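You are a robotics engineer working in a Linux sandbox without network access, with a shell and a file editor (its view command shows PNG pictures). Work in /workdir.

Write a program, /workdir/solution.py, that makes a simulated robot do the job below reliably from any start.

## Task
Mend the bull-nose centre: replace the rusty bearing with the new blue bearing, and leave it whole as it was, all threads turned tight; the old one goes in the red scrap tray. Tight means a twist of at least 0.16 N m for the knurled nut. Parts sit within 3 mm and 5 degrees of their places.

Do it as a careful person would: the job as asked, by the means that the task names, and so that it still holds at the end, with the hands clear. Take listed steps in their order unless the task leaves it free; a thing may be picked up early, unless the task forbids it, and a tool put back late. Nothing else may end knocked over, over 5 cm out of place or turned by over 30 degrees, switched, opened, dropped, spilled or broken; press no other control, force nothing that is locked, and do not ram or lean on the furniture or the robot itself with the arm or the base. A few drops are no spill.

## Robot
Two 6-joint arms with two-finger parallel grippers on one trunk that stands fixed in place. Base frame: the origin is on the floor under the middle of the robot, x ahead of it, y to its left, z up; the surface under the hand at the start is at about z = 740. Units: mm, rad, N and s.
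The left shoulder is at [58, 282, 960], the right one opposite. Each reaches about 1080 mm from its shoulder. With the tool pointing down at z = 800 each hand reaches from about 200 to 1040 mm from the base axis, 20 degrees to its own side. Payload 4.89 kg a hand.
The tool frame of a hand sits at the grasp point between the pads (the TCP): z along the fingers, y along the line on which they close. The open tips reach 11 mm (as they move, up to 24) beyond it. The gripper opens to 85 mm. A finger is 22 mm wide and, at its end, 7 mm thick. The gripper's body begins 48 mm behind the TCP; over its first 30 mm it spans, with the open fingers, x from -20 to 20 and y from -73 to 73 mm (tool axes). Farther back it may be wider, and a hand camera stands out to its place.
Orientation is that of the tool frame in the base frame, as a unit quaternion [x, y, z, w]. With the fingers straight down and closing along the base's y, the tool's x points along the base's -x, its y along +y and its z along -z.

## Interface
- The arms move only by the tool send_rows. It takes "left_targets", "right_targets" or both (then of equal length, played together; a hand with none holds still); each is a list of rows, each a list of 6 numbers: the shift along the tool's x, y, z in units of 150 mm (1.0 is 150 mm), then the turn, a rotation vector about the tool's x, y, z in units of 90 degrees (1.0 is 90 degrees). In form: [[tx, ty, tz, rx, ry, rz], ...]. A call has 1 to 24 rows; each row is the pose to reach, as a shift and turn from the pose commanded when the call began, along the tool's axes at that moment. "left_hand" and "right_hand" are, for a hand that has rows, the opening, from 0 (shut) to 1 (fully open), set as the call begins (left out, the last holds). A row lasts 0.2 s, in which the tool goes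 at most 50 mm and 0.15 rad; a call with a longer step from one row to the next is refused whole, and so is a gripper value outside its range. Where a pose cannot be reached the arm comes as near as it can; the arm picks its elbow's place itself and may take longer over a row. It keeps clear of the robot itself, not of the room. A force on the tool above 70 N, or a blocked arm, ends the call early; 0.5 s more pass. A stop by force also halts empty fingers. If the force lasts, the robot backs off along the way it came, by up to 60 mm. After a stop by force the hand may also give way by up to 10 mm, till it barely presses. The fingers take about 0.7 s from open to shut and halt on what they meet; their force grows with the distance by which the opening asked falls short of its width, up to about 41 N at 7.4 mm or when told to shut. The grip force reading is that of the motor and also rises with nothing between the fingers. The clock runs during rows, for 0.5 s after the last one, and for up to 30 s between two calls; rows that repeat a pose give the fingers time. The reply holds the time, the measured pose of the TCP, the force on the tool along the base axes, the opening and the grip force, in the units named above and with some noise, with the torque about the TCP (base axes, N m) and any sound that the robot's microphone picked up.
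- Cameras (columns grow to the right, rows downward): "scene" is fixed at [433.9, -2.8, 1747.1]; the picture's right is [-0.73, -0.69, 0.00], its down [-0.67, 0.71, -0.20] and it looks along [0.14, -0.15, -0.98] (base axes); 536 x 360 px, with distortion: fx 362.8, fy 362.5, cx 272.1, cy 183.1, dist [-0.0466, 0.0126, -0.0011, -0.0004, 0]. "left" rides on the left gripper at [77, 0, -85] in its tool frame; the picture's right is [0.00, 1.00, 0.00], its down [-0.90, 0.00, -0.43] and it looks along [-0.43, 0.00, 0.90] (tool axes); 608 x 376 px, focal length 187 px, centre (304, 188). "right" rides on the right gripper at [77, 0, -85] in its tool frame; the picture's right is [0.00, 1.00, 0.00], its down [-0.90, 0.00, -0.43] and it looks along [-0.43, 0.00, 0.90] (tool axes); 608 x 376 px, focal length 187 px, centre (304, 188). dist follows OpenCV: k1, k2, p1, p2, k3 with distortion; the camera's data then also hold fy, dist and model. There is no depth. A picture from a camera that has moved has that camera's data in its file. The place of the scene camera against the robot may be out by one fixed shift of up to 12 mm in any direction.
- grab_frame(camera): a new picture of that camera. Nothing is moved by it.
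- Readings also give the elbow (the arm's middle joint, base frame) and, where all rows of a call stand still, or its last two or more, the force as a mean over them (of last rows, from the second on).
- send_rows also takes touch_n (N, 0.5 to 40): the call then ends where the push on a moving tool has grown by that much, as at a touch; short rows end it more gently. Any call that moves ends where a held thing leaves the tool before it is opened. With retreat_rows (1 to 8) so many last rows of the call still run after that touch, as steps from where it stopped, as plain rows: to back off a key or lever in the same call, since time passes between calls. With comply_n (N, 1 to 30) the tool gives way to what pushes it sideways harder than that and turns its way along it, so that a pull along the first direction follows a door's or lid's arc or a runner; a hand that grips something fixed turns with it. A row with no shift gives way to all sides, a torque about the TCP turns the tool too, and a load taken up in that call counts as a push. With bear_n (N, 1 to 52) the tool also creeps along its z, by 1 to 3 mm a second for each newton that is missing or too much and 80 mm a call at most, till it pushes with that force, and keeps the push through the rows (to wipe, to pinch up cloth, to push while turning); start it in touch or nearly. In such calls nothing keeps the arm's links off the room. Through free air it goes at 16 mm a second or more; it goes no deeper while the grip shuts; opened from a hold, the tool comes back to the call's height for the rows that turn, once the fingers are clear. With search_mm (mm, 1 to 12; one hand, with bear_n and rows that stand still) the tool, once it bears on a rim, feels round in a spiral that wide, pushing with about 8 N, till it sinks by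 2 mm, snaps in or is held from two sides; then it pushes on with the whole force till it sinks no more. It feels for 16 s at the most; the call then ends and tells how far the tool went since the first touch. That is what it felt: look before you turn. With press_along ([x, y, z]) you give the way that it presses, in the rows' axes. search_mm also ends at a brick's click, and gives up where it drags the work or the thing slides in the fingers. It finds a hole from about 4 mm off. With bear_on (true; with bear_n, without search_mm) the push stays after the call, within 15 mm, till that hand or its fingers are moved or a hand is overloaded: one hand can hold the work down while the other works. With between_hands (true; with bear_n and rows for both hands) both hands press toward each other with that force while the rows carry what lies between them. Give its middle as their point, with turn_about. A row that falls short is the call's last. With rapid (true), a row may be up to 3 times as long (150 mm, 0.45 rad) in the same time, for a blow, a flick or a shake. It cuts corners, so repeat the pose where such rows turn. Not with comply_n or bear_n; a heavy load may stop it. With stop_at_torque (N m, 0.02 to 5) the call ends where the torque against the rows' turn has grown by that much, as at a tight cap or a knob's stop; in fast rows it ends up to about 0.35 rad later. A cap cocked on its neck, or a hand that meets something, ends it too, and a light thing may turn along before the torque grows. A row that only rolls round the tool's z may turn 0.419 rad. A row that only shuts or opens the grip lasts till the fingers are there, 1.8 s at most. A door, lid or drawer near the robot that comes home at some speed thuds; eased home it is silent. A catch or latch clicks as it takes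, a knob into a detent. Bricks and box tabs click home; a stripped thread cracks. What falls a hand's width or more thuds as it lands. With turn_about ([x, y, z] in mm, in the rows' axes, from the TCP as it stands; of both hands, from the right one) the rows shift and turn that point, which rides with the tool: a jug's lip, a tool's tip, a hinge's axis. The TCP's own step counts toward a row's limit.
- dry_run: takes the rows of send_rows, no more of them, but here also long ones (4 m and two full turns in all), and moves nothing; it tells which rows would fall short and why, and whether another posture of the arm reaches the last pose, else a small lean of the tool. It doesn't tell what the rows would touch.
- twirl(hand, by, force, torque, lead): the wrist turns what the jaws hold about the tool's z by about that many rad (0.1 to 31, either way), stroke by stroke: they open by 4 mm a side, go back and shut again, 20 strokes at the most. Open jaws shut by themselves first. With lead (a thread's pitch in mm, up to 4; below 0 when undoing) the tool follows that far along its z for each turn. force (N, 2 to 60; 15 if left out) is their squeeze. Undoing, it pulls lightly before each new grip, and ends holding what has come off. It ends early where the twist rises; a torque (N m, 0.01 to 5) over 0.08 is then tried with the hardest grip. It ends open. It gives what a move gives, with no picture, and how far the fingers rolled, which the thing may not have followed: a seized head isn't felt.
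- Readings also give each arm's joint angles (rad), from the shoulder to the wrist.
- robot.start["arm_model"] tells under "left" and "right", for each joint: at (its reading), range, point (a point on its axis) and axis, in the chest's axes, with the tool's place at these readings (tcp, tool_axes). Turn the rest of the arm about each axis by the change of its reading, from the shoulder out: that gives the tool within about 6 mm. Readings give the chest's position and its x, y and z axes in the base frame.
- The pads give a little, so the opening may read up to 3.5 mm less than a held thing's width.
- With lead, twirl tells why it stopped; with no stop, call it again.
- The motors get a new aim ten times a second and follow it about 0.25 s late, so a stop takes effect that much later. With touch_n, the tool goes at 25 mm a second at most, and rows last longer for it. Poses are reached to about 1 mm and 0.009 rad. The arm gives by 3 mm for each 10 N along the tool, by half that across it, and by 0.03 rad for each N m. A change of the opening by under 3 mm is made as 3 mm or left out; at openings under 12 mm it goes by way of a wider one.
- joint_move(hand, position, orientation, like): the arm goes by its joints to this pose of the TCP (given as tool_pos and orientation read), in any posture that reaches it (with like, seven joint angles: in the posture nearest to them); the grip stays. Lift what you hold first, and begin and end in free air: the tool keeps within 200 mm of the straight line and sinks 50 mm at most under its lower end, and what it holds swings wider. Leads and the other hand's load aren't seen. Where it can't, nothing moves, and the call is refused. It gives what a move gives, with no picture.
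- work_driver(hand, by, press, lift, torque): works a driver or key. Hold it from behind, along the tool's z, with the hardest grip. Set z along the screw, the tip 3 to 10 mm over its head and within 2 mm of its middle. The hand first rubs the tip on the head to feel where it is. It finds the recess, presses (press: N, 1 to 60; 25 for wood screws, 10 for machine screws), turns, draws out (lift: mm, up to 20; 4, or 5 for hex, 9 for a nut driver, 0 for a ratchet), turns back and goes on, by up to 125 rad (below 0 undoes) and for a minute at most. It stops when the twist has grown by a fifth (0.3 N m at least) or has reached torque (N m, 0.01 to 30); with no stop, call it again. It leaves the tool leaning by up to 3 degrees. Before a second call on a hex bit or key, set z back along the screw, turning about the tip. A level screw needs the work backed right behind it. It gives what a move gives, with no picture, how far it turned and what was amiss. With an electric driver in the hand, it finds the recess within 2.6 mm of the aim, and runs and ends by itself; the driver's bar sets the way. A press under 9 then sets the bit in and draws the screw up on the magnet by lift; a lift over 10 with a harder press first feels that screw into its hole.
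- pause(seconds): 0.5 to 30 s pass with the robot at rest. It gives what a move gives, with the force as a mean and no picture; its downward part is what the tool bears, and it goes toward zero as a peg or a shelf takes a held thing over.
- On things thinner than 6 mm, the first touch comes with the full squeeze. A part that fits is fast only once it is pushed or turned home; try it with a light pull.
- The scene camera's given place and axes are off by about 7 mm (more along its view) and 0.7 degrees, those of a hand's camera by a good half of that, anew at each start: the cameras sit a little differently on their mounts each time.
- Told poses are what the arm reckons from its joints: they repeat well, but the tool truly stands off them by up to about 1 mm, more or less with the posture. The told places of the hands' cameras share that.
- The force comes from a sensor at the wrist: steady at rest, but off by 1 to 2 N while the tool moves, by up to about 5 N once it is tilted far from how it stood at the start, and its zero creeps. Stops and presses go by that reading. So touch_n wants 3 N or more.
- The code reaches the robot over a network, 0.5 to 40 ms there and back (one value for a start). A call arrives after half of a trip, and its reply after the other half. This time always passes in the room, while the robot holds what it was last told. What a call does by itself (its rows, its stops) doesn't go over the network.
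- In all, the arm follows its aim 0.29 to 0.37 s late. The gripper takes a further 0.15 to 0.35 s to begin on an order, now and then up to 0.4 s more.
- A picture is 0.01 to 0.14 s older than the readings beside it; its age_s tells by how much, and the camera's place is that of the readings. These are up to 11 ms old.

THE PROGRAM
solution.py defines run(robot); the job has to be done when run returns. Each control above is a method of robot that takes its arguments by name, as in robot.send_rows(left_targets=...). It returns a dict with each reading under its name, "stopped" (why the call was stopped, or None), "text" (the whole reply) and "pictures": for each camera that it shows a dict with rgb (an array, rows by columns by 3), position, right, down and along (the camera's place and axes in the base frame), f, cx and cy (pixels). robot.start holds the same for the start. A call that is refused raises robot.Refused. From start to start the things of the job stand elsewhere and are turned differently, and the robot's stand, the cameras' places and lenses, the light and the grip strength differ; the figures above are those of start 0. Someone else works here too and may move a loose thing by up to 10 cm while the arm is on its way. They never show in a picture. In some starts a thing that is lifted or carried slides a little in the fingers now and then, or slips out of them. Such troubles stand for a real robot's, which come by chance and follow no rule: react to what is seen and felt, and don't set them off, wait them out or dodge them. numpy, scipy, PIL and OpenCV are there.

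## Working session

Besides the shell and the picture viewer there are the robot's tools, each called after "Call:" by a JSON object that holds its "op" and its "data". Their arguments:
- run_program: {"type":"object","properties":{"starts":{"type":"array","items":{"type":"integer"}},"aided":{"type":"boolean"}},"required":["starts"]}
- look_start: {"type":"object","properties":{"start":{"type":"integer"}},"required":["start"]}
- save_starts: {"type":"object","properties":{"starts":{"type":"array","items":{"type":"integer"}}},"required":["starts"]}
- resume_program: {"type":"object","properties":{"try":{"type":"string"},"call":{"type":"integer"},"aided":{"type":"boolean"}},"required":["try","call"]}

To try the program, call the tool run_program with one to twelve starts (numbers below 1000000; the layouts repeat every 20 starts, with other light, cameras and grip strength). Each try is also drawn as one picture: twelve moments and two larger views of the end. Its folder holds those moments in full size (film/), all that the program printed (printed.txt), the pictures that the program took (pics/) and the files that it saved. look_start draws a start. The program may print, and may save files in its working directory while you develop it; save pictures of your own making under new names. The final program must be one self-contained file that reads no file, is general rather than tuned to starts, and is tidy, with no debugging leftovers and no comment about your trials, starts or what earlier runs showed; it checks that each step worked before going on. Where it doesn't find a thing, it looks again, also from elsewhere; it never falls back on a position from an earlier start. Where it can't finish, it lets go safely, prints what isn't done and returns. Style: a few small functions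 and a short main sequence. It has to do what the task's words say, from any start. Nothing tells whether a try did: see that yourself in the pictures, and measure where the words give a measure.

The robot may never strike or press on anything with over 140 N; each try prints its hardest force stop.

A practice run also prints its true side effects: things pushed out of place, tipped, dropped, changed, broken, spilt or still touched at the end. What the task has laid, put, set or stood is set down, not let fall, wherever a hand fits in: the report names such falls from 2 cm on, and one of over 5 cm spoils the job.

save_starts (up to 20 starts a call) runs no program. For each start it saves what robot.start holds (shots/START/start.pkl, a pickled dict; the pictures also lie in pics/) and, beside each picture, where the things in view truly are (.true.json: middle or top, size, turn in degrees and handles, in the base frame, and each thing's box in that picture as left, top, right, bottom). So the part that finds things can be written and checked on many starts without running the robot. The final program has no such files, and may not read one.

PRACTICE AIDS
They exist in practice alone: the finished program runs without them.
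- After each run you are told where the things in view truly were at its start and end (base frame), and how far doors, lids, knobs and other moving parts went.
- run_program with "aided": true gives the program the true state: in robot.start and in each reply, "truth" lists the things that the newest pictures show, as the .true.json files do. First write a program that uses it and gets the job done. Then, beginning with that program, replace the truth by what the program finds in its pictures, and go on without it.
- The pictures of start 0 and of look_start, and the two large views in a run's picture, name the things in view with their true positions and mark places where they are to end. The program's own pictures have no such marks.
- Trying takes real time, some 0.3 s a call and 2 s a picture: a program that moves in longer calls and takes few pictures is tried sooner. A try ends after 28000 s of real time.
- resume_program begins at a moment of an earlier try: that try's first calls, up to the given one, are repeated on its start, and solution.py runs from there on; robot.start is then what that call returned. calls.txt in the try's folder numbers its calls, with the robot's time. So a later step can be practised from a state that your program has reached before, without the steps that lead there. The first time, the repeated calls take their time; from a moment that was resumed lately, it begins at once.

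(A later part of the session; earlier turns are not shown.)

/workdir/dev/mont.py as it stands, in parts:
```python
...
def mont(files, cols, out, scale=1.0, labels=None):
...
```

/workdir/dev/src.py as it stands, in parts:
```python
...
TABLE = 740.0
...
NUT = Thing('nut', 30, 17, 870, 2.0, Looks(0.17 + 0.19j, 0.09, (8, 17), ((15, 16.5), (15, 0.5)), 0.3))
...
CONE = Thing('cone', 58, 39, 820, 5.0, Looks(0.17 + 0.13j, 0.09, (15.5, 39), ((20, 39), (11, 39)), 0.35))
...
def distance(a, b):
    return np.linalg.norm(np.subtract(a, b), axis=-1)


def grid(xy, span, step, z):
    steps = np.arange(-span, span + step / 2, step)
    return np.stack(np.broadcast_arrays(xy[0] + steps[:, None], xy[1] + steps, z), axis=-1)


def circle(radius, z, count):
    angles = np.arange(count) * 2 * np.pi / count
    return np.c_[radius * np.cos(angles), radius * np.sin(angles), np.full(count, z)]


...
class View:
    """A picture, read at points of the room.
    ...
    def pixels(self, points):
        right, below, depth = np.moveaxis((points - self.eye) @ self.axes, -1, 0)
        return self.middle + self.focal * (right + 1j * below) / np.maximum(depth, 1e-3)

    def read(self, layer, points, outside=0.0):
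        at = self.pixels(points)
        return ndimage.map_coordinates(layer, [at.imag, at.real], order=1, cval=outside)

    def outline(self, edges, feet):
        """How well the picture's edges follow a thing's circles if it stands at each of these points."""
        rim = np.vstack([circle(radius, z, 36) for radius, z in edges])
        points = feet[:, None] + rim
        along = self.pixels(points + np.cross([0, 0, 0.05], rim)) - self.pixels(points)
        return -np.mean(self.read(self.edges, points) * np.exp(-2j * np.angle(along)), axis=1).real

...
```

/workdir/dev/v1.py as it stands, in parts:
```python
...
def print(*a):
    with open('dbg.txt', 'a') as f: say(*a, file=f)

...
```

View /workdir/dev/m1.png

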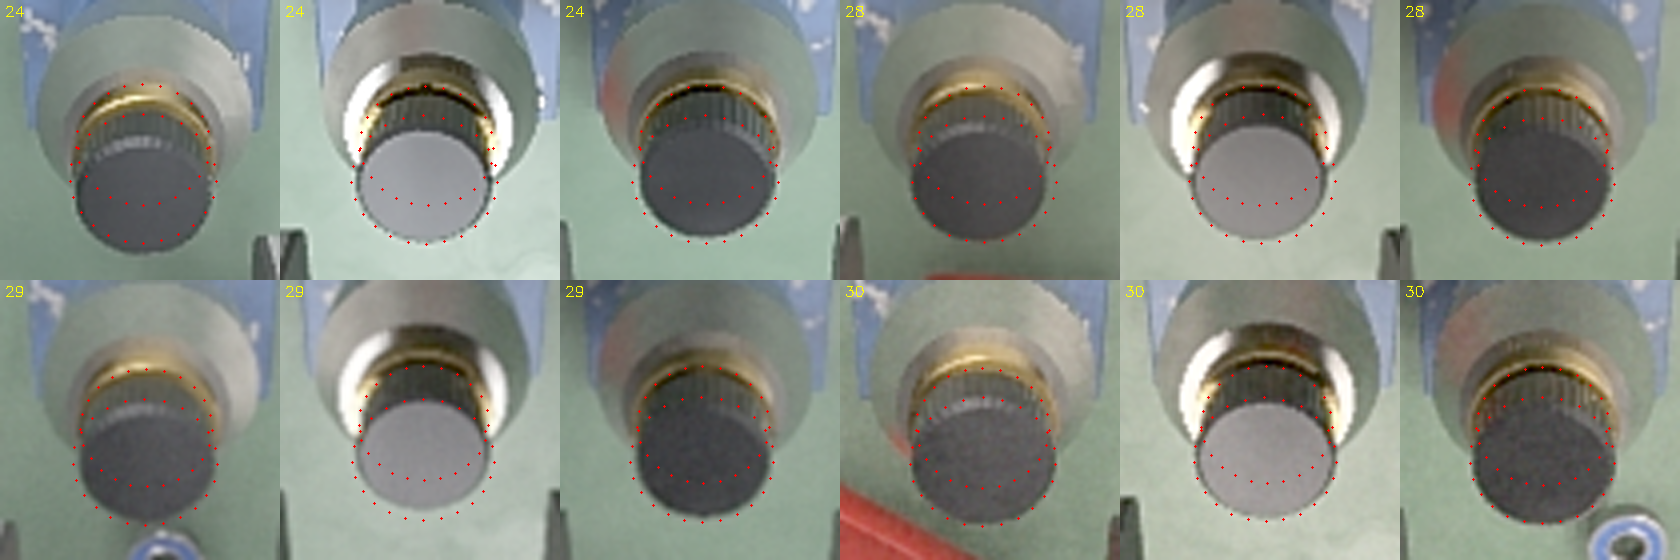

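```bash
cd /workdir && cat dev/src.py
```

```text
"""Mend the bull-nose centre: the rusty bearing goes in the scrap tray and the blue one takes its place.

Lengths are in mm and angles in rad, in the base frame. The tool always points down, and its yaw is 0
when the fingers close along y. Things are found with the hand cameras and checked by touch.
"""
from collections import namedtuple

import cv2
import numpy as np
from scipy import ndimage
from scipy.spatial.transform import Rotation

TABLE = 740.0
TRAVEL = 925.0    # TCP height at which a held part clears the shaft
SURVEY = 1090.0   # TCP height that clears everything on the bench
REST = 1130.0     # TCP height of an idle arm
NEAR = 50.0       # TCP height over a part's top for a close look
PITCH = 1.5       # of the nut's thread
THREAD = 8.0      # how much higher the nut sits when it is loose
STROKE = 5.2      # roll of the wrist in one grip
TIGHT = 0.25      # N m
# Where to look from in a search; y counts toward the arm's own side.
STATIONS = ((640, 200), (640, -80), (740, 90), (520, 60), (480, -160), (720, 280), (520, 330), (720, -20))
# The hand seen from above, as (middle, half size) in the tool's x and y: fingers, camera, back.
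HAND = (((0, 0), (20, 68)), ((48, 0), (50, 17)), ((-40, 0), (16, 20)))

# face: (radius, height) of a circle on the thing that has its tint, give or take spread;
# edges: the circles that show from above; clarity: how well they have to match a picture.
Looks = namedtuple('Looks', 'tint spread face edges clarity')
# seat: height of the underside in the assembly; bite: how far above the underside the finger tips end.
Thing = namedtuple('Thing', 'name width height seat bite looks')
RACES = ((17.3, 11), (14.7, 11), (10, 11), (7.5, 11))
NUT = Thing('nut', 30, 17, 870, 2.0, Looks(0.17 + 0.19j, 0.09, (8, 17), ((15, 16.5), (15, 0.5)), 0.3))
COLLAR = Thing('collar', 34, 14, 855, 5.0, Looks(0.32 - 0.36j, 0.25, (12, 14), ((17, 13.5), (7.7, 14)), 0.4))
CONE = Thing('cone', 58, 39, 820, 5.0, Looks(0.17 + 0.13j, 0.09, (15.5, 39), ((20, 39), (11, 39)), 0.35))
RUSTY = Thing('rusty bearing', 35, 11, 844, 1.2, Looks(0.45 + 0j, 0.2, (12.4, 11), RACES, 0.4))
BLUE = Thing('blue bearing', 35, 11, 844, 1.2, Looks(-0.18 + 0.56j, 0.45, (12.4, 11), RACES, 0.4))
CENTRE = Thing('centre', 140, 147, None, None, Looks(-0.08 + 0.47j, 0.33, (40, 10), ((15, 146.5), (15, 130.5)), 0.3))
TRAY = Thing('scrap tray', 150, 25, None, None, Looks(1.25 + 0.1j, 0.6, None, None, None))


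class Trouble(Exception):
    """The job can't go on."""


class Mishap(Trouble):
    """A step went wrong in a way that another try may mend."""


def distance(a, b):
    return np.linalg.norm(np.subtract(a, b), axis=-1)


def grid(xy, span, step, z):
    steps = np.arange(-span, span + step / 2, step)
    return np.stack(np.broadcast_arrays(xy[0] + steps[:, None], xy[1] + steps, z), axis=-1)


def circle(radius, z, count):
    angles = np.arange(count) * 2 * np.pi / count
    return np.c_[radius * np.cos(angles), radius * np.sin(angles), np.full(count, z)]


def down(yaw):
    return Rotation.from_euler('yz', [np.pi, yaw])


def tips(opening):
    """How far the finger tips reach beyond the TCP."""
    return 11 + 57.15 * (np.sqrt(1 - (opening / 114.3 - 0.103) ** 2) - 0.767)


def grip_height(part, floor):
    return floor + part.bite + tips(part.width)


class View:
    """A picture, read at points of the room.

    A tint is log(red / green) + 1j * log(blue / green), less that of the green bench top.
    """

    def __init__(self, picture, shift):
        self.eye = picture['position'] + shift
        self.axes = np.transpose([picture['right'], picture['down'], picture['along']])
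        self.focal, self.middle = picture['f'], picture['cx'] + 1j * picture['cy']
        red, green, blue = cv2.split(np.log(cv2.GaussianBlur(picture['rgb'].astype(float), (0, 0), 0.7) + 12))
        tint, light = red - green + 1j * (blue - green), (red + green + blue) / 3
        bench = tint[(tint.real < -0.08) & (tint.imag < 0.02) & (light > 3.7)]
        self.tint = tint - np.median(bench.real) - 1j * np.median(bench.imag)
        # Squared slopes give an edge's direction whichever side is brighter.
        edges = sum(((cv2.Sobel(layer, -1, 1, 0) + 1j * cv2.Sobel(layer, -1, 0, 1)) / 8) ** 2
                    for layer in (1.4 * tint.real, 1.4 * tint.imag, light))
        strength = np.sqrt(np.abs(edges)) + 1e-9
        self.edges = edges / strength / (strength + 0.1)

    def pixels(self, points):
        right, below, depth = np.moveaxis((points - self.eye) @ self.axes, -1, 0)
        return self.middle + self.focal * (right + 1j * below) / np.maximum(depth, 1e-3)

    def read(self, layer, points, outside=0.0):
        at = self.pixels(points)
        return ndimage.map_coordinates(layer, [at.imag, at.real], order=1, cval=outside)

    def outline(self, edges, feet):
        """How well the picture's edges follow a thing's circles if it stands at each of these points."""
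        rim = np.vstack([circle(radius, z, 36) for radius, z in edges])
        points = feet[:, None] + rim
        along = self.pixels(points + np.cross([0, 0, 0.05], rim)) - self.pixels(points)
        return -np.mean(self.read(self.edges, points) * np.exp(-2j * np.angle(along)), axis=1).real

    def find(self, thing, around, span, floor=TABLE):
        """The middle of a thing that stands within span of a place, or None."""
        tint, spread, face, edges, clarity = thing.looks
        coloured = 1.0 * (np.abs(self.tint - tint) < spread)
        if thing is TRAY:
            points = grid(around, span + TRAY.width / 2, 2.0, floor + TRAY.height / 2)
            blobs, _ = ndimage.label(self.read(coloured, points) > 0.5)
            blob = points[blobs == 1 + np.bincount(blobs.ravel(), minlength=2)[1:].argmax()]
            return np.array(cv2.minAreaRect(np.float32(blob[:, :2]))[0]) if len(blob) > 1500 else None
        feet = grid(around, span, 2.0, floor).reshape(-1, 3)
        feet = feet[self.read(coloured, feet[:, None] + circle(*face, 8)).mean(axis=1) > 0.55]
        if not len(feet):
            return None
        for step in (0.5, 0.1):
            feet = grid(feet[self.outline(edges, feet).argmax()], 4 * step, step, floor).reshape(-1, 3)
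        scores = self.outline(edges, feet)
        return feet[scores.argmax(), :2] if scores.max() > clarity else None

    def bare_spots(self, around):
        """Places with plain bench top all round them."""
        points = grid(around, 400, 4.0, TABLE)
        bare = ndimage.median_filter(np.abs(self.read(self.tint, points, outside=1.0)), 3) < 0.14
        return points[4.0 * ndimage.distance_transform_edt(np.pad(bare, 1))[1:-1, 1:-1] > 68][:, :2]


class Arm:
    """One arm, with the pose last commanded and the part in its hand."""

    def __init__(self, robot, side):
        self.robot, self.side, self.sign = robot, side, 1 if side == 'left' else -1
        self.pivot = robot.start['arm_model'][side]['point'][0][:2]
        self.camera_shift = np.zeros(3)   # in the tool's axes
        self.load = None
        self.load_foot = None             # the middle of the load's underside, in the tool's axes
        self.adopt(robot.start)

    def reading(self, name):
        return np.array(self.reply[f'{self.side}_{name}'], float)

    @property
    def position(self):
        return self.reading('tool_pos')

    @property
    def z(self):
        return self.position[2]

    def adopt(self, reply):
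        """Take the measured pose as the commanded one."""
        self.reply = reply
        self.xy, self.turn = self.position[:2], Rotation.from_quat(self.reading('orientation'))
        joints = self.reading('joint angles')
        rough = self.sign * (joints[6] - joints[0])
        self.yaw = rough + (self.turn * down(rough).inv()).as_rotvec()[2]

    def reaches(self, xy, z=TRAVEL):
        """With the tool down, the TCP stays within a ball about a point on the first joint's axis."""
        return np.hypot(distance(xy, self.pivot), z - 680) < 926

    def send(self, poses, opening=None, **options):
        """Play rows of (x, y, z, yaw). True if they ended at a touch."""
        start, back = np.append(self.xy, self.z), self.turn.inv()
        options[self.side + '_targets'] = [
            [*back.apply(pose[:3] - start) / 150, *(back * down(pose[3])).as_rotvec() / (np.pi / 2)] for pose in poses]
        if opening is not None:
            options[self.side + '_hand'] = min(opening / 85, 1.0)
        self.reply = self.robot.send_rows(**options)
        self.xy, self.yaw, self.turn = poses[-1][:2], poses[-1][3], down(poses[-1][3])
        stopped = self.reply['stopped'] or ''
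        touched = "row's line" in stopped
        fell_short = (stopped and not touched) or any('out of reach' in key for key in self.reply)
        if fell_short:
            self.adopt(self.reply)
        elif touched:
            self.xy = self.position[:2]
        if self.load and self.reading('width') < 8:
            lost, self.load = self.load, None
            raise Mishap(f'the {lost.name} slipped out of the hand')
        if fell_short:
            raise Mishap(f'the {self.side} arm fell short: {stopped or "out of reach"}')
        return touched

    def go(self, xy=None, z=None, yaw=None, step=40.0, **options):
        """Move in a straight line; what is left out stays as it is. True if it ended at a touch."""
        start = np.array([*self.xy, self.z, self.yaw])
        goal = np.array([*(self.xy if xy is None else xy), self.z if z is None else z,
                         self.yaw if yaw is None else yaw])
        count = int(max(distance(goal[:3], start[:3]) / step, abs(goal[3] - start[3]) / 0.13)) + 1
        poses = [*np.linspace(start, goal, count + 1)[1:], goal]
        return any(self.send(poses[first:first + 23], **options) for first in range(0, len(poses), 23))

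    def feel(self, z, force=4.0):
        """Creep up or down to a height. True if something was in the way."""
        return self.go(z=z, step=1.5, touch_n=force)

    def set_opening(self, opening):
        self.send([np.array([*self.xy, self.z, self.yaw])] * 3, opening)

    def grip(self, part, foot):
        """Shut on a part whose underside is at foot; the jaws centre it along their own line."""
        self.set_opening(0)
        if abs(self.reading('width') - part.width) > 3:
            self.set_opening(part.width + 20)
            raise Mishap(f'the fingers missed the {part.name}')
        self.load = part
        self.load_foot = self.turn.inv().apply(foot - self.position) * [1, 0, 1]

    def release(self):
        self.load = None
        self.set_opening(self.reading('width') + 14)

    def rest(self):
        self.go(z=max(self.z, TRAVEL + 10))
        self.go((430, 400 * self.sign), REST, 0)

    def look(self):
        picture = self.robot.grab_frame(camera=self.side)['pictures'][self.side]
        return View(picture, self.turn.apply(self.camera_shift))


class Job:
    """The steps of the repair, with the places where things were last seen."""

    def __init__(self, robot):
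        self.robot = robot
        self.arms = [Arm(robot, 'right'), Arm(robot, 'left')]
        self.fitter = self.arms[0]   # the arm that works on the shaft
        self.places = {}

    @property
    def axis(self):
        return self.places[CENTRE]

    def on_shaft(self, thing):
        return distance(self.places[thing], self.axis) < 40

    def clear_way_for(self, arm):
        for other in self.arms:
            if other is not arm and other.z < REST - 10:
                other.rest()

    def arm_for(self, thing, preferred):
        for arm in (preferred, *self.arms):
            if arm.reaches(self.places[thing]):
                return arm
        raise Trouble(f'the {thing.name} is out of reach')

    # Looking

    def search(self, *things):
        """Look down from one place after another until two views agree on where each unplaced thing is."""
        sightings = {thing: [] for thing in things if thing not in self.places}
        arm = self.fitter
        for x, y in STATIONS:
            if not sightings:
                return
            self.clear_way_for(arm)
            arm.go((x, y * arm.sign), SURVEY, 0, opening=85)
            view = arm.look()
            for thing in list(sightings):
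                xy = view.find(thing, (680, 0), 420)
                if xy is not None and any(distance(xy, other) < 20 for other in sightings[thing]):
                    self.places[thing] = xy
                    del sightings[thing]
                elif xy is not None:
                    sightings[thing].append(xy)
        if sightings:
            raise Trouble('cannot find the ' + ' or the '.join(thing.name for thing in sightings))

    def survey(self):
        """Find the work, and choose the arm that reaches most of it."""
        self.arms[1].rest()
        self.search(CENTRE, BLUE, TRAY)
        self.fitter = max(self.arms, key=lambda arm: [
            arm.reaches(self.places[thing], TRAVEL + 45) for thing in (CENTRE, BLUE, TRAY)])
        self.clear_way_for(self.fitter)

    def see_nut(self, xy, yaw):
        """A close look at the nut on the shaft."""
        for height in (NEAR, 2 * NEAR):
            self.fitter.go(xy, NUT.seat + NUT.height + height, yaw, opening=NUT.width + 16)
            seen = self.fitter.look().find(NUT, xy, 24, NUT.seat)
            if seen is not None:
                return seen
        raise Trouble('cannot see the nut on the centre')

    def gauge(self):
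        """Find the shaft's axis by gripping the nut crosswise, and true the camera on it."""
        arm = self.fitter
        arm.go(self.axis, TRAVEL + 25, 0)
        axis = (self.see_nut(self.axis, -np.pi / 2) + self.see_nut(self.axis, np.pi / 2)) / 2
        for index, yaw in enumerate((np.pi / 2, 0)):
            arm.go(axis, yaw=yaw)
            if arm.go(z=grip_height(NUT, NUT.seat), step=4, touch_n=8):
                raise Trouble('the fingers do not fit round the nut')
            arm.grip(NUT, np.append(axis, NUT.seat))
            axis[index] = arm.position[index]
            arm.release()
        arm.camera_shift = down(0).inv().apply(np.append(axis - self.see_nut(axis, 0), 0))
        self.places.update({thing: axis for thing in (CENTRE, NUT, COLLAR, CONE, RUSTY)})

    def hover(self, arm, thing):
        """Come over a thing on the bench, following it if it has been moved."""
        for _ in range(3):
            xy = self.places.pop(thing)
            arm.go(xy, TRAVEL, 0)
            seen = arm.look().find(thing, xy, 130)
            if seen is None:
                break
            self.places[thing] = seen
            if not arm.reaches(seen):
                break
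            if distance(seen, xy) < 20:
                return
        raise Mishap(f'the {thing.name} is not where it was')

    # Work on the shaft

    def stack_top(self, part):
        """Feel, with a finger each side of the shaft, for the stack's top, down to just under this part's."""
        arm = self.fitter
        arm.go(z=TRAVEL + 25)
        arm.go(self.axis, yaw=0, opening=20)
        arm.feel(part.seat + part.height - 6 + tips(20))
        top = arm.z - tips(20)
        arm.go(z=arm.z + 8)
        return top

    def turn_nut(self, by, **options):
        """One stroke with the nut in the hand, then a light pull. True if the thread holds the nut."""
        arm = self.fitter
        arm.go(z=arm.z + PITCH * by / (2 * np.pi), yaw=arm.yaw + by, **options)
        return arm.feel(arm.z + 6)

    def take_off(self, part, top):
        """Lift a part off the shaft; the nut is unscrewed first."""
        arm = self.fitter
        arm.set_opening(part.width + 16)
        arm.go(z=grip_height(part, top - part.height), step=15)
        for _ in range(12):
            if part is NUT:
                arm.go(yaw=-arm.sign * arm.reading('joint angles')[0] - STROKE / 2)
            arm.grip(part, np.append(self.axis, arm.z - grip_height(part, 0)))
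            if part is not NUT or not self.turn_nut(STROKE):
                return arm.go(z=max(TRAVEL, arm.z), step=8)
            arm.release()
        raise Trouble('the nut does not come off')

    def screw_down(self):
        """Start the nut on its thread and turn it tight."""
        arm = self.fitter
        if not self.turn_nut(-2.0, bear_n=6):
            raise Mishap('the nut does not take its thread')
        arm.release()
        arm.go(self.axis, grip_height(NUT, NUT.seat + THREAD - 1))
        for _ in range(5):
            arm.adopt(self.robot.twirl(hand=arm.side, by=25.0, force=30, lead=PITCH, torque=TIGHT))
            if 'torque asked for' in (arm.reply['stopped'] or ''):
                return
        raise Mishap('the nut does not come tight')

    def fit(self, arm):
        """Lower the load over the shaft, and feel that it sits at its height."""
        part = arm.load
        hold = down(0).apply(arm.load_foot)
        seat = part.seat + (THREAD if part is NUT else 0) - hold[2]
        aim = self.axis - hold[:2]
        arm.go(aim, TRAVEL, 0)
        self.places[part] = self.axis
        arm.feel(TRAVEL - 10)
        arm.go(arm.xy + aim - arm.position[:2], arm.z - 2)
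        for _ in range(5):
            arm.feel(seat - 4, 5.0)
            if arm.z < seat + 1.5:
                break
            arm.go(z=arm.z + 1)
        if arm.z > seat + 13:
            raise Mishap(f'the {part.name} does not go over the shaft')
        if part is NUT:
            self.screw_down()
        else:
            arm.release()
        if abs(self.stack_top(part) - part.seat - part.height) > 1.5:
            raise Mishap(f'the {part.name} is not down on its seat')
        arm.go(z=TRAVEL)

    # Work on the bench

    def grip_yaw(self, part):
        """The least turn that keeps the hand clear of the stack, and the fingers clear of all neighbours."""
        def gap(yaw, boxes, xy, radius):
            at = down(yaw).inv().apply(np.append(xy - self.places[part], 0))[:2]
            return min(np.hypot(*np.maximum(np.abs(at - middle) - half, 0)) for middle, half in boxes) - radius

        def merit(yaw):
            fingers = [((0, 0), (12, part.width / 2 + 25))]
            gaps = [gap(yaw, fingers, xy, thing.width / 2) for thing, xy in self.places.items() if thing is not part]
            return 3 * min(gap(yaw, HAND, self.axis, 32), 15) + min(*gaps, 10) - abs(yaw)

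        return max(np.radians(np.arange(-130, 131, 10)), key=merit)

    def pick_up(self, arm, part):
        self.hover(arm, part)
        arm.go(self.places[part], yaw=self.grip_yaw(part), opening=part.width + 20)
        arm.go(z=TABLE + part.height + NEAR)
        seen = arm.look().find(part, self.places[part], 12)
        if seen is None:
            raise Mishap(f'the {part.name} is no longer there')
        arm.go(seen)
        if arm.go(z=grip_height(part, TABLE), step=4, touch_n=6):
            raise Mishap(f'the fingers do not fit round the {part.name}')
        arm.grip(part, np.append(seen, TABLE))
        arm.go(z=TRAVEL, step=25)

    def set_down(self, arm, xy):
        """Stand the load at a place, and see that it is there."""
        part = arm.load
        self.places[part] = xy
        arm.go(xy, TRAVEL, 0)
        arm.go(z=grip_height(part, TABLE) + 20)
        arm.feel(grip_height(part, TABLE) - 5, 3.5)
        arm.release()
        arm.go(z=TABLE + part.height + NEAR)
        seen = arm.look().find(part, xy, 12)
        arm.go(z=TRAVEL)
        if seen is None:
            raise Mishap(f'the {part.name} does not stand where it was put')

    def park(self, arm):
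        """Put the load on bare bench that both arms reach."""
        for _ in range(4):
            spots = arm.look().bare_spots(self.axis)
            good = (distance(spots, self.axis) > 135) & (spots[:, 0] < self.axis[0])
            for other in self.arms:
                good &= other.reaches(spots, TRAVEL + 45)
            if good.any():
                return self.set_down(arm, min(spots[good], key=lambda spot: distance(spot, self.axis)))
            arm.go((arm.xy + (480, 0)) / 2, TRAVEL + 20, 0)
        raise Trouble(f'there is no room for the {arm.load.name}')

    def scrap(self, arm):
        """Put the load in the middle of the tray."""
        self.hover(arm, TRAY)
        self.set_down(arm, self.places[TRAY])

    # Whole moves

    def free_hands(self):
        """Bring low hands up, and park what they still hold; what will not lift is left where it is."""
        for arm in self.arms:
            if arm.z < TRAVEL - 2:
                if arm.load and arm.go(z=TRAVEL, step=3, touch_n=12):
                    arm.release()
                arm.go(z=TRAVEL)
            if arm.load:
                self.park(arm)

    def fetch(self, arm, part):
        self.clear_way_for(arm)
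        if self.on_shaft(part):
            top = self.stack_top(part)
            if top > part.seat + part.height - 2:
                return self.take_off(part, top)
            arm.go(z=TRAVEL)
        self.pick_up(arm, part)

    def move(self, part, put):
        """Fetch a part and put it away; where one arm cannot do both, it is handed over by way of the bench."""
        goal = TRAY if put == self.scrap else CENTRE
        for _ in range(8):
            try:
                self.free_hands()
                self.search(part, goal)
                putter = self.arm_for(goal, self.fitter)
                taker = self.fitter if self.on_shaft(part) else self.arm_for(part, putter)
                self.fetch(taker, part)
                if taker is putter:
                    return put(putter)
            except Mishap as mishap:
                print(f'Trying again: {mishap}.')
        raise Trouble(f'the {part.name} could not be moved')

    def withdraw(self):
        try:
            self.free_hands()
            for arm in self.arms:
                arm.rest()
        except (Trouble, self.robot.Refused) as trouble:
            print(f'The hands are not clear: {trouble}.')


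def run(robot):
    job = Job(robot)
    steps = [(NUT, job.park), (COLLAR, job.park), (CONE, job.park), (RUSTY, job.scrap),
             (BLUE, job.fit), (CONE, job.fit), (COLLAR, job.fit), (NUT, job.fit)]
    try:
        job.survey()
        job.gauge()
        while steps:
            job.move(*steps[0])
            steps.pop(0)
        print('Done: the blue bearing is in, the nut is tight and the rusty bearing is in the tray.')
    except (Trouble, robot.Refused) as trouble:
        print(f'Stopped: {trouble}. Not done:', ', '.join(f'{put.__name__} the {part.name}' for part, put in steps))
    job.withdraw()
```

```bash
cd /workdir && cat dev/wrap.py dev/build.sh dev/summ.py dev/e5.py dev/e6.py dev/e4.py; ls runs; ls dev
```

```text
# ---- development wrapper ----
import pickle as _pickle, sys as _sys, time as _time
_run = run
def _dbg(*a):
    with open('dbg.txt', 'a') as f: print(*a, file=f)
class _Proxy:
    def __init__(s, robot):
        s.r, s.start, s.Refused, s.log, s.n, s.last, s.truth = robot, robot.start, robot.Refused, [], 0, robot.start, {}
    def where(s):
        f, names = _sys._getframe(2), []
        while f and f.f_code.co_name != 'run':
            if f.f_code.co_name not in ('send', 'go', '<genexpr>', 'move', '_find', '<lambda>', 'fit_', 'set_opening'): names.append(f.f_code.co_name)
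            f = f.f_back
        return '/'.join(names[::-1])
    def note(s, tag, r, side, extra=''):
        s.n += 1; s.last = r
        odd = [l[:260] for l in r['text'].split('\n') if not l.startswith(('time', 'left', 'right', 'chest')) and 'as much as was asked' not in l]
        _dbg(f"{s.n:3d} t={r['time']:.0f} {side[0]} {tag} {r[side+'_tool_pos']} F={r[side+'_contact_force']} w={r[side+'_width']}", 'TOUCH' if 'as much as was asked' in r['text'] else '', extra, odd or '')
    def send_rows(s, **k):
        r = s.r.send_rows(**k); s.note(s.where(), r, 'left' if 'left_targets' in k else 'right'); return r
    def twirl(s, **k):
        r = s.r.twirl(**k); s.note(s.where(), r, k['hand']); return r
    def __getattr__(s, name):
        def call(**k):
            r = getattr(s.r, name)(**k); s.n += 1; _dbg(s.n, name, r['text'][:300].replace('\n', ' | ')); return r
        return call
    def grab_frame(s, camera):
        r = s.r.grab_frame(camera=camera); s.n += 1
        s.log.append(dict(n=s.n, tag=s.where(), pic=r['pictures'][camera], truth=r.get('truth'), pos=s.last.get(camera + '_tool_pos'), quat=s.last.get(camera + '_orientation')))
        for t in r.get('truth') or []:
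            if 'centre' in t:
                old = s.truth.get(t['name'])
                if old is None or distance(old['centre'], t['centre']) > 2 or abs(old['tilt'] - t['tilt']) > 2: _dbg('      TRUTH', t['name'], t['centre'], 'tilt', t['tilt'])
                s.truth[t['name']] = t
        return r
def run(robot):
    p = _Proxy(robot)
    find = View.find
    def _find(v, thing, around, span, floor=TABLE):
        xy = find(v, thing, around, span, floor)
        sc = '' if xy is None or not thing.looks.edges else '%.2f' % v.outline(thing.looks.edges, np.array([[*xy, floor]]))[0]
        _dbg(f'      FIND {p.n} {thing.name} span {span}:', None if xy is None else xy.round(1), sc)
        return xy
    View.find = _find
    grip = Arm.grip
    Arm.grip = lambda a, part, foot: (grip(a, part, foot), _dbg(f'      GRIP {part.name} foot {a.load_foot.round(1)} yaw {a.yaw:.2f}'))[0]
    fit = Job.fit
    def fit_(j, a):
        _dbg(f'      FIT {a.load.name} aim', (j.axis - down(0).apply(a.load_foot)[:2]).round(1).tolist(), 'seat %.1f' % (a.load.seat + 8 * (a.load is NUT) + a.load_foot[2])); return fit(j, a)
    Job.fit = fit_
    init = Trouble.__init__
    Trouble.__init__ = lambda e, m: (_dbg('!!!', type(e).__name__, m), init(e, m))[1]
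    try: _run(p)
    finally:
        View.find = find
        _pickle.dump(p.log, open('log.pkl', 'wb'))
cd /workdir; cat dev/src.py dev/wrap.py > solution.py; python -c "import solution"
import sys,glob,re,numpy as np
for f in sorted(glob.glob(f'/workdir/runs/{sys.argv[1]}*/dbg.txt')):
    L=open(f).read().split('\n'); out=[]; fits=[]; cur=None; low={}
    for i,l in enumerate(L):
        m=re.match(r'\s*(\d+) t=(\d+) (\w) (\S+) \[(.*?)\] F=\[(.*?)\] w=(\S+)(.*)',l)
        if l.startswith('!!!'): out.append(f'{last[1]} {last[4]} {l[:200]}')
        if 'TRUTH' in l and int(l.split()[-1])>3: out.append(f'{last[1]} {l.strip()}')
        if 'FIT' in l:
            q=re.match(r'\s*FIT (.*) aim \[(.*)\] seat (.*)',l); cur=dict(name=q[1][:4],aim=np.array(q[2].split(','),float),seat=float(q[3]),st=[]); fits.append(cur)
        q=re.match(r'\s*FIND \d+ (.*) span (\d+): \[.*\] (\d\.\d+)',l)
        if q: low[q[1][:4]]=min(low.get(q[1][:4],1),float(q[3]))
        if m:
            last=m; p=np.array(m[5].split(','),float); F=np.array(m[6].split(','),float)
            if m[4]=='fit/feel' and 'TOUCH' in m[8]: cur['st'].append(round(float(p[2]-cur['seat']),1)); cur['err']=(p[:2]-cur['aim']).round(1)
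            if np.abs(F).max()>9: out.append('FORCE '+l[:120])
            if "['" in m[8] and 'fingers rolled' not in m[8]: out.append(l[:330])
            if m[4].startswith('gauge'): side=m[3]
    print(f.split('/')[-2],side,' '.join(f"{c['name']}{c.get('err')}{c['st']}" for c in fits),'' if len(sys.argv)<3 else low)
    for o in out: print('     ',o)
import pickle,sys,glob,re
from src import *
np.set_printoptions(precision=1,suppress=True)
for f in sorted(glob.glob('../runs/019*/log.pkl')):
    L=pickle.load(open(f,'rb')); D=open(f.replace('log.pkl','dbg.txt')).read()
    g=[np.array(m.split(','),float) for m in re.findall(r'gauge/grip \[(.*?)\]',D)]; ax=np.array([g[0][0],g[1][1]])
    s1=s2=''
    for e in L:
        if 'see_nut' not in e['tag']: continue
        R=Rotation.from_quat(e['quat']); v=View(e['pic'],0); xy=v.find(NUT,ax,15,870)
        s1+=str(R.inv().apply([*(xy-ax),0])[:2])
        v.eye=e['pos']+R.apply([77,0,-85]); xy=v.find(NUT,ax,15,870)
        s2+=str(R.inv().apply([*(xy-ax),0])[:2])
    print(f[8:19],s1,'|',s2,R.inv().apply(e['pic']['position']-e['pos']), e['pic']['f'])
import pickle,sys,glob,re
from src import *
N={NUT:'knurled nut',COLLAR:'brass clamp collar',CONE:'centre cone',RUSTY:'rusty bearing',BLUE:'blue bearing'}
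res={}
for f in sorted(glob.glob('../runs/019*/log.pkl')):
    for e in pickle.load(open(f,'rb')):
        tag=e['tag'].split('/')[-2]
        if tag not in ('hover','park','search','pick_up','set_down'): continue
        v=View(e['pic'],0); T={t['name']:t for t in e['truth']}
        for p,n in N.items():
            span,around=(300,(680,0)) if tag=='search' else (130,e['pos'][:2])
            feet=grid(around,span,2.0,TABLE).reshape(-1,3)
            feet=feet[v.read(1.0*(abs(v.tint-p.looks.tint)<p.looks.spread),feet[:,None]+circle(*p.looks.face,8)).mean(1)>0.55]
            if not len(feet): continue
            sc=v.outline(p.looks.edges,feet)
            there=n in T and T[n]['foot_top_z'][0]<746
            near=distance(feet[:,:2],T[n]['centre'][:2])<(25 if tag=='search' else 14) if there else np.zeros(len(feet),bool)
            far=distance(feet[:,:2],T[n]['centre'][:2])>35 if there else ~near
            kind={'pick_up':'near','set_down':'near','park':'hover'}.get(tag,tag)
            if near.any() and distance(T[n]['centre'][:2],e['pos'][:2])<(15 if kind!='search' else 999): res.setdefault((p.name,kind,'true'),[]).append((round(sc[near].max(),2),f[17:19],e['n']))
            if far.any(): res.setdefault((p.name,kind,'false'),[]).append((round(sc[far].max(),2),f[17:19],e['n']))
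for k in sorted(res):
    r=sorted(res[k],reverse=k[2]=='false'); print(k,len(r),' '.join(f'{a:.2f}({b}:{c})' for a,b,c in r[:6]))
import pickle,sys
from src import *
from mont import mont
ims=[];labs=[]
for s in (24,28,29,30):
  for e in pickle.load(open(f'../runs/019_start{s}/log.pkl','rb')):
    if 'see_nut' not in e['tag']: continue
    part,fl=NUT,870
    v=View(e['pic'],0); xy=v.find(part,e['pos'][:2],20,fl)
    p=v.pixels(np.array([*xy,fl+part.height])); u,w=int(p.real),int(p.imag)-10
    im=cv2.resize(((e['pic']['rgb'][w-35:w+35,u-35:u+35,::-1]/255.)**0.6*255).astype(np.uint8),None,fx=4,fy=4,interpolation=cv2.INTER_CUBIC)
    for r,z in part.looks.edges:
        for q in v.pixels(np.array([*xy,fl])+circle(r,z,24)): cv2.circle(im,(int((q.real-u+35.5)*4),int((q.imag-w+35.5)*4)),1,(0,0,255),-1)
    ims.append(im); labs.append(s)
mont(ims,6,'m1.png',labels=labs)
002_start17
003_start0
004_start0
005_start0
006_start0
007_start0
008_start0
009_start0
010_start0
011_start20
012_start1
012_start2
012_start3
012_start4
012_start5
012_start6
013_start4
014_start1
014_start4
015_start10
015_start2
015_start3
015_start5
015_start6
015_start7
015_start8
015_start9
016_start9
017_start8
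018_start23
019_start21
019_start22
019_start24
019_start25
019_start26
019_start27
019_start28
019_start29
019_start30
019_start31
base.py
build.sh
crops.py
e1.py
e2.py
e3.py
e4.py
e5.py
e6.py
m1.png
m2.png
mont.py
slips.py
src.py
summ.py
v1.py
vis0.py
vis1.py
wrap.py
```

```bash
cd /workdir/dev && python e5.py; python e6.py; cat mont.py; python - <<'E'
import pickle
L=pickle.load(open('../runs/019_start21/log.pkl','rb'))
for e in L: print(e['n'],e['tag'],e['pos'])
print(L[5]['truth'])
E
```

```text
019_start21 [ 7.6 -3.4][ 6.8 -3. ][ 8.2 -3.1] | [ 5.6 -3.1][ 5.2 -3.3][ 6.  -3.3] [ 78.3   0.  -84.6] 187.0
019_start22 [ 5.2 -3.6][ 4.9 -2.5][ 4.9 -3.8] | [ 6.4 -3.7][ 5.2 -2.8][ 4.9 -3.6] [ 77.1  -1.2 -85.7] 187.0
019_start24 [ 5.7 -2.3][ 0.8 -2.4][ 0.5 -2.1] | [ 0.4 -2.6][ 1.1 -2.6][ 0.6 -2.7] [ 76.7   0.9 -84.1] 187.0
019_start25 [-0.8  6.2][0.  6.1][-0.2  5.7] | [0.3 6. ][-0.1  6.3][0.2 6.2] [ 77.   -0.2 -85.5] 187.0
019_start26 [-3.5  1.3][-3.8  3.6][-1.9  1.6] | [-3.5  2.7][-4.8  2.5][-3.2  2.5] [ 77.6  -1.  -84. ] 187.0
019_start27 [ 0.6 -3.2][-1.4 -3.7][-0.4 -3.1] | [ 0.4 -3.4][-0.5 -3.8][ 0.4 -3.4] [ 76.3   0.5 -85.2] 187.0
019_start28 [2.7 3.1][2.9 1.5][2.5 1.6] | [3.1 3.2][3.2 0.9][2.7 2. ] [ 76.9   0.1 -85.6] 187.0
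019_start29 [ 0.7 -2.9][-4.4 -2.1][-2.  -2.7] | [ 0.9 -2.4][-4.5 -2.4][-2.3 -2.1] [ 77.2  -0.7 -85.3] 187.0
019_start30 [ 0.5 -1.9][-0.3 -1. ][ 1.7 -1.8] | [ 0.4 -1.5][ 0.1 -1.6][ 1.9 -2. ] [ 77.1   0.6 -85.7] 187.0
019_start31 [0.  1.3][0.3 1. ][0.4 1.6] | [0.1 1.2][0.9 1.2][1.  1.4] [ 76.7   0.2 -85. ] 187.0
('blue bearing', 'hover', 'false') 80 0.34(21:165) 0.29(30:164) 0.27(27:195) 0.26(30:199) 0.26(26:250) 0.24(30:177)
('blue bearing', 'hover', 'true') 16 0.67(26:145) 0.67(29:142) 0.68(26:185) 0.69(26:153) 0.70(31:142) 0.71(25:151)
('blue bearing', 'near', 'false') 73 0.26(29:167) 0.25(26:89) 0.25(25:119) 0.24(29:145) 0.24(29:120) 0.23(30:122)
('blue bearing', 'near', 'true') 16 0.64(31:153) 0.65(25:154) 0.66(30:180) 0.67(25:144) 0.67(26:188) 0.67(28:145)
('blue bearing', 'search', 'false') 22 0.35(26:6) 0.34(29:6) 0.33(30:4) 0.32(26:4) 0.32(21:4) 0.31(28:4)
('blue bearing', 'search', 'true') 22 0.12(26:6) 0.50(26:4) 0.50(26:8) 0.51(29:4) 0.51(30:6) 0.53(21:4)
('collar', 'hover', 'false') 29 0.32(21:96) 0.31(22:96) 0.30(30:96) 0.29(27:96) 0.29(26:100) 0.28(25:96)
('collar', 'hover', 'true') 11 0.39(30:222) 0.71(25:195) 0.71(26:230) 0.71(29:186) 0.73(21:188) 0.73(24:227)
('collar', 'near', 'true') 20 0.56(21:102) 0.58(27:102) 0.59(27:198) 0.61(26:106) 0.61(29:189) 0.61(30:102)
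('collar', 'search', 'false') 18 0.52(28:6) 0.33(24:8) 0.31(29:4) 0.31(22:4) 0.30(31:4) 0.30(28:4)
('cone', 'hover', 'false') 100 0.52(30:156) 0.48(30:146) 0.47(25:141) 0.45(25:151) 0.44(26:145) 0.44(24:181)
('cone', 'hover', 'true') 10 0.65(26:207) 0.67(25:173) 0.70(22:163) 0.71(21:165) 0.72(29:164) 0.72(30:199)
('cone', 'near', 'false') 92 0.35(25:119) 0.33(21:140) 0.28(24:106) 0.25(29:139) 0.22(30:149) 0.20(31:139)
('cone', 'near', 'true') 20 0.47(31:120) 0.48(31:175) 0.49(25:119) 0.51(22:166) 0.51(24:126) 0.51(26:123)
('cone', 'search', 'false') 22 0.63(28:6) 0.63(27:6) 0.63(22:4) 0.60(26:8) 0.57(29:6) 0.56(21:6)
('nut', 'hover', 'false') 99 0.72(28:114) 0.72(28:96) 0.69(26:151) 0.69(25:96) 0.68(31:150) 0.68(27:142)
('nut', 'hover', 'true') 10 0.50(26:250) 0.50(28:207) 0.51(24:247) 0.51(25:215) 0.51(29:206) 0.52(21:208)
('nut', 'near', 'false') 92 0.55(24:89) 0.52(27:145) 0.51(26:182) 0.51(26:156) 0.51(25:144) 0.50(30:149)
('nut', 'near', 'true') 20 0.35(28:210) 0.35(29:209) 0.35(31:218) 0.36(22:85) 0.37(24:89) 0.37(24:250)
('nut', 'search', 'false') 22 0.68(24:8) 0.64(28:6) 0.57(22:6) 0.57(21:6) 0.55(31:4) 0.53(27:4)
('rusty bearing', 'hover', 'false') 31 0.36(31:133) 0.36(29:133) 0.36(22:132) 0.34(27:133) 0.34(21:134) 0.32(26:136)
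('rusty bearing', 'hover', 'true') 2 0.56(24:151) 0.57(24:161)
('rusty bearing', 'near', 'false') 22 0.12(26:89) 0.12(25:198) 0.11(25:102) 0.09(29:145) 0.09(27:145) 0.09(26:253)
('rusty bearing', 'near', 'true') 13 0.47(25:138) 0.53(26:142) 0.53(27:139) 0.53(30:141) 0.55(21:140) 0.56(31:139)
('rusty bearing', 'search', 'false') 3 0.28(21:4) 0.26(28:6) 0.04(21:6)
import cv2, numpy as np, sys
def mont(files, cols, out, scale=1.0, labels=None):
    ims=[cv2.imread(f) if isinstance(f,str) else f for f in files]
    h=max(i.shape[0] for i in ims); w=max(i.shape[1] for i in ims)
    rows=(len(ims)+cols-1)//cols
    M=np.zeros((rows*h,cols*w,3),np.uint8)
    for k,i in enumerate(ims):
        i=i.copy()
        if labels: cv2.putText(i,str(labels[k]),(4,16),0,0.5,(0,255,255),1)
        M[(k//cols)*h:(k//cols)*h+i.shape[0],(k%cols)*w:(k%cols)*w+i.shape[1]]=i
    if scale!=1: M=cv2.resize(M,None,fx=scale,fy=scale,interpolation=cv2.INTER_AREA if scale<1 else cv2.INTER_CUBIC)
    cv2.imwrite(out,M)
4 survey/search/look [640.2, -200.5, 1089.6]
6 survey/search/look [639.9, 79.8, 1090.1]
9 gauge/see_nut/look [732.4, 45.7, 937.4]
12 gauge/see_nut/look [731.8, 46.0, 937.3]
22 gauge/see_nut/look [739.9, 49.6, 937.0]
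78 park/look [739.9, 50.6, 925.0]
85 park/set_down/look [695.7, 177.9, 806.8]
96 park/look [739.9, 50.4, 924.1]
102 park/set_down/look [643.4, -213.2, 803.6]
113 park/look [740.7, 50.2, 924.8]
115 park/look [610.1, 25.7, 944.9]
121 park/set_down/look [612.3, 6.3, 829.2]
134 scrap/hover/look [752.6, -104.0, 925.4]
140 scrap/set_down/look [761.4, -96.9, 800.9]
143 fetch/pick_up/hover/look [652.9, 14.9, 925.5]
146 fetch/pick_up/look [661.7, 18.5, 800.4]
165 fetch/pick_up/hover/look [611.5, 6.3, 925.4]
168 fetch/pick_up/look [611.6, 6.0, 829.4]
188 fetch/pick_up/hover/look [643.2, -213.5, 925.6]
191 fetch/pick_up/look [642.3, -213.8, 804.0]
208 fetch/pick_up/hover/look [695.6, 178.4, 925.2]
211 fetch/pick_up/look [696.6, 177.8, 807.4]
[{'name': 'blue bearing', 'centre': [662.0, 19.0, 745.0], 'size': [35.0, 35.0, 11.0], 'yaw': 162.0, 'tilt': 0, 'foot_top_z': [740.0, 751.0]}, {'name': 'centre cone', 'centre': [740.0, 50.0, 839.0], 'size': [58.0, 58.0, 39.0], 'yaw': -90.0, 'tilt': 0, 'foot_top_z': [820.0, 859.0]}, {'name': 'brass clamp collar', 'centre': [740.0, 50.0, 862.0], 'size': [34.0, 34.0, 14.0], 'yaw': -90.0, 'tilt': 0, 'foot_top_z': [855.0, 869.0]}, {'name': 'knurled nut', 'centre': [740.0, 50.0, 908.0], 'size': [30.0, 30.0, 17.0], 'yaw': -166.0, 'tilt': 0, 'foot_top_z': [899.0, 916.0]}, {'name': 'centre scrap', 'top': [758.0, -95.0, 744.0], 'size': [124.0, 104.0], 'yaw': -5.0}, {'name': 'red scrap tray', 'centre': [758.0, -95.0, 752.0], 'size': [130.0, 110.0, 25.0], 'yaw': -5.0, 'tilt': 0, 'foot_top_z': [740.0, 765.0]}, {'name': 'leaflet', 'centre': [992.0, 180.0, 873.0], 'size': [420.0, 193.0, 265.0], 'yaw': -85.0, 'tilt': 0, 'foot_top_z': [740.0, 1005.0]}]
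```

```bash
cd /workdir/dev && cat > e7.py <<'E'
import pickle,sys,glob,re
from src import *
from mont import mont
N={NUT:'knurled nut',CONE:'centre cone'}
out={}
def crop(e,v,foot,p):
    c=v.pixels(foot+[0,0,p.height/2]); r=int(abs(v.pixels(foot+[0,p.width*0.9,p.height/2])-c))+2
    im=cv2.getRectSubPix(e['pic']['rgb'][...,::-1].copy(),(2*r,2*r),(float(c.real),float(c.imag)))
    return cv2.resize(((im/255.)**0.7*255).astype(np.uint8),(140,140),interpolation=cv2.INTER_CUBIC)
for f in sorted(glob.glob('../runs/019*/log.pkl')):
    for e in pickle.load(open(f,'rb')):
        tag=e['tag'].split('/')[-2]
        if tag not in ('hover','park','search','pick_up','set_down'): continue
        v=View(e['pic'],0); T={t['name']:t for t in e['truth']}
        for p,n in N.items():
            span,around=(300,(680,0)) if tag=='search' else (130,e['pos'][:2])
            feet=grid(around,span,2.0,TABLE).reshape(-1,3)
            feet=feet[v.read(1.0*(abs(v.tint-p.looks.tint)<p.looks.spread),feet[:,None]+circle(*p.looks.face,8)).mean(1)>0.55]
            if not len(feet): continue
            sc=v.outline(p.looks.edges,feet)
            there=n in T and T[n]['foot_top_z'][0]<746
            near=distance(feet[:,:2],T[n]['centre'][:2])<14 if there else np.zeros(len(feet),bool)
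            far=distance(feet[:,:2],T[n]['centre'][:2])>35 if there else ~near
            if near.any(): out.setdefault((p.name,'true'),[]).append((sc[near].max(),tag[:4]+f[17:19],crop(e,v,feet[near][sc[near].argmax()],p)))
            if far.any(): out.setdefault((p.name,'false'),[]).append((sc[far].max(),tag[:4]+f[17:19],crop(e,v,feet[far][sc[far].argmax()],p)))
ims=[];labs=[]
for k in sorted(out):
    r=sorted(out[k],key=lambda a:-a[0]); r=r[:100:5] if k[1]=='false' else r[::max(1,len(r)//10)][:10]
    for s,l,im in r: ims.append(im); labs.append(f'{s:.2f} {l}')
mont(ims,10,'m1.png',labels=labs)
E
python e7.py
```

```text
(no output)
```

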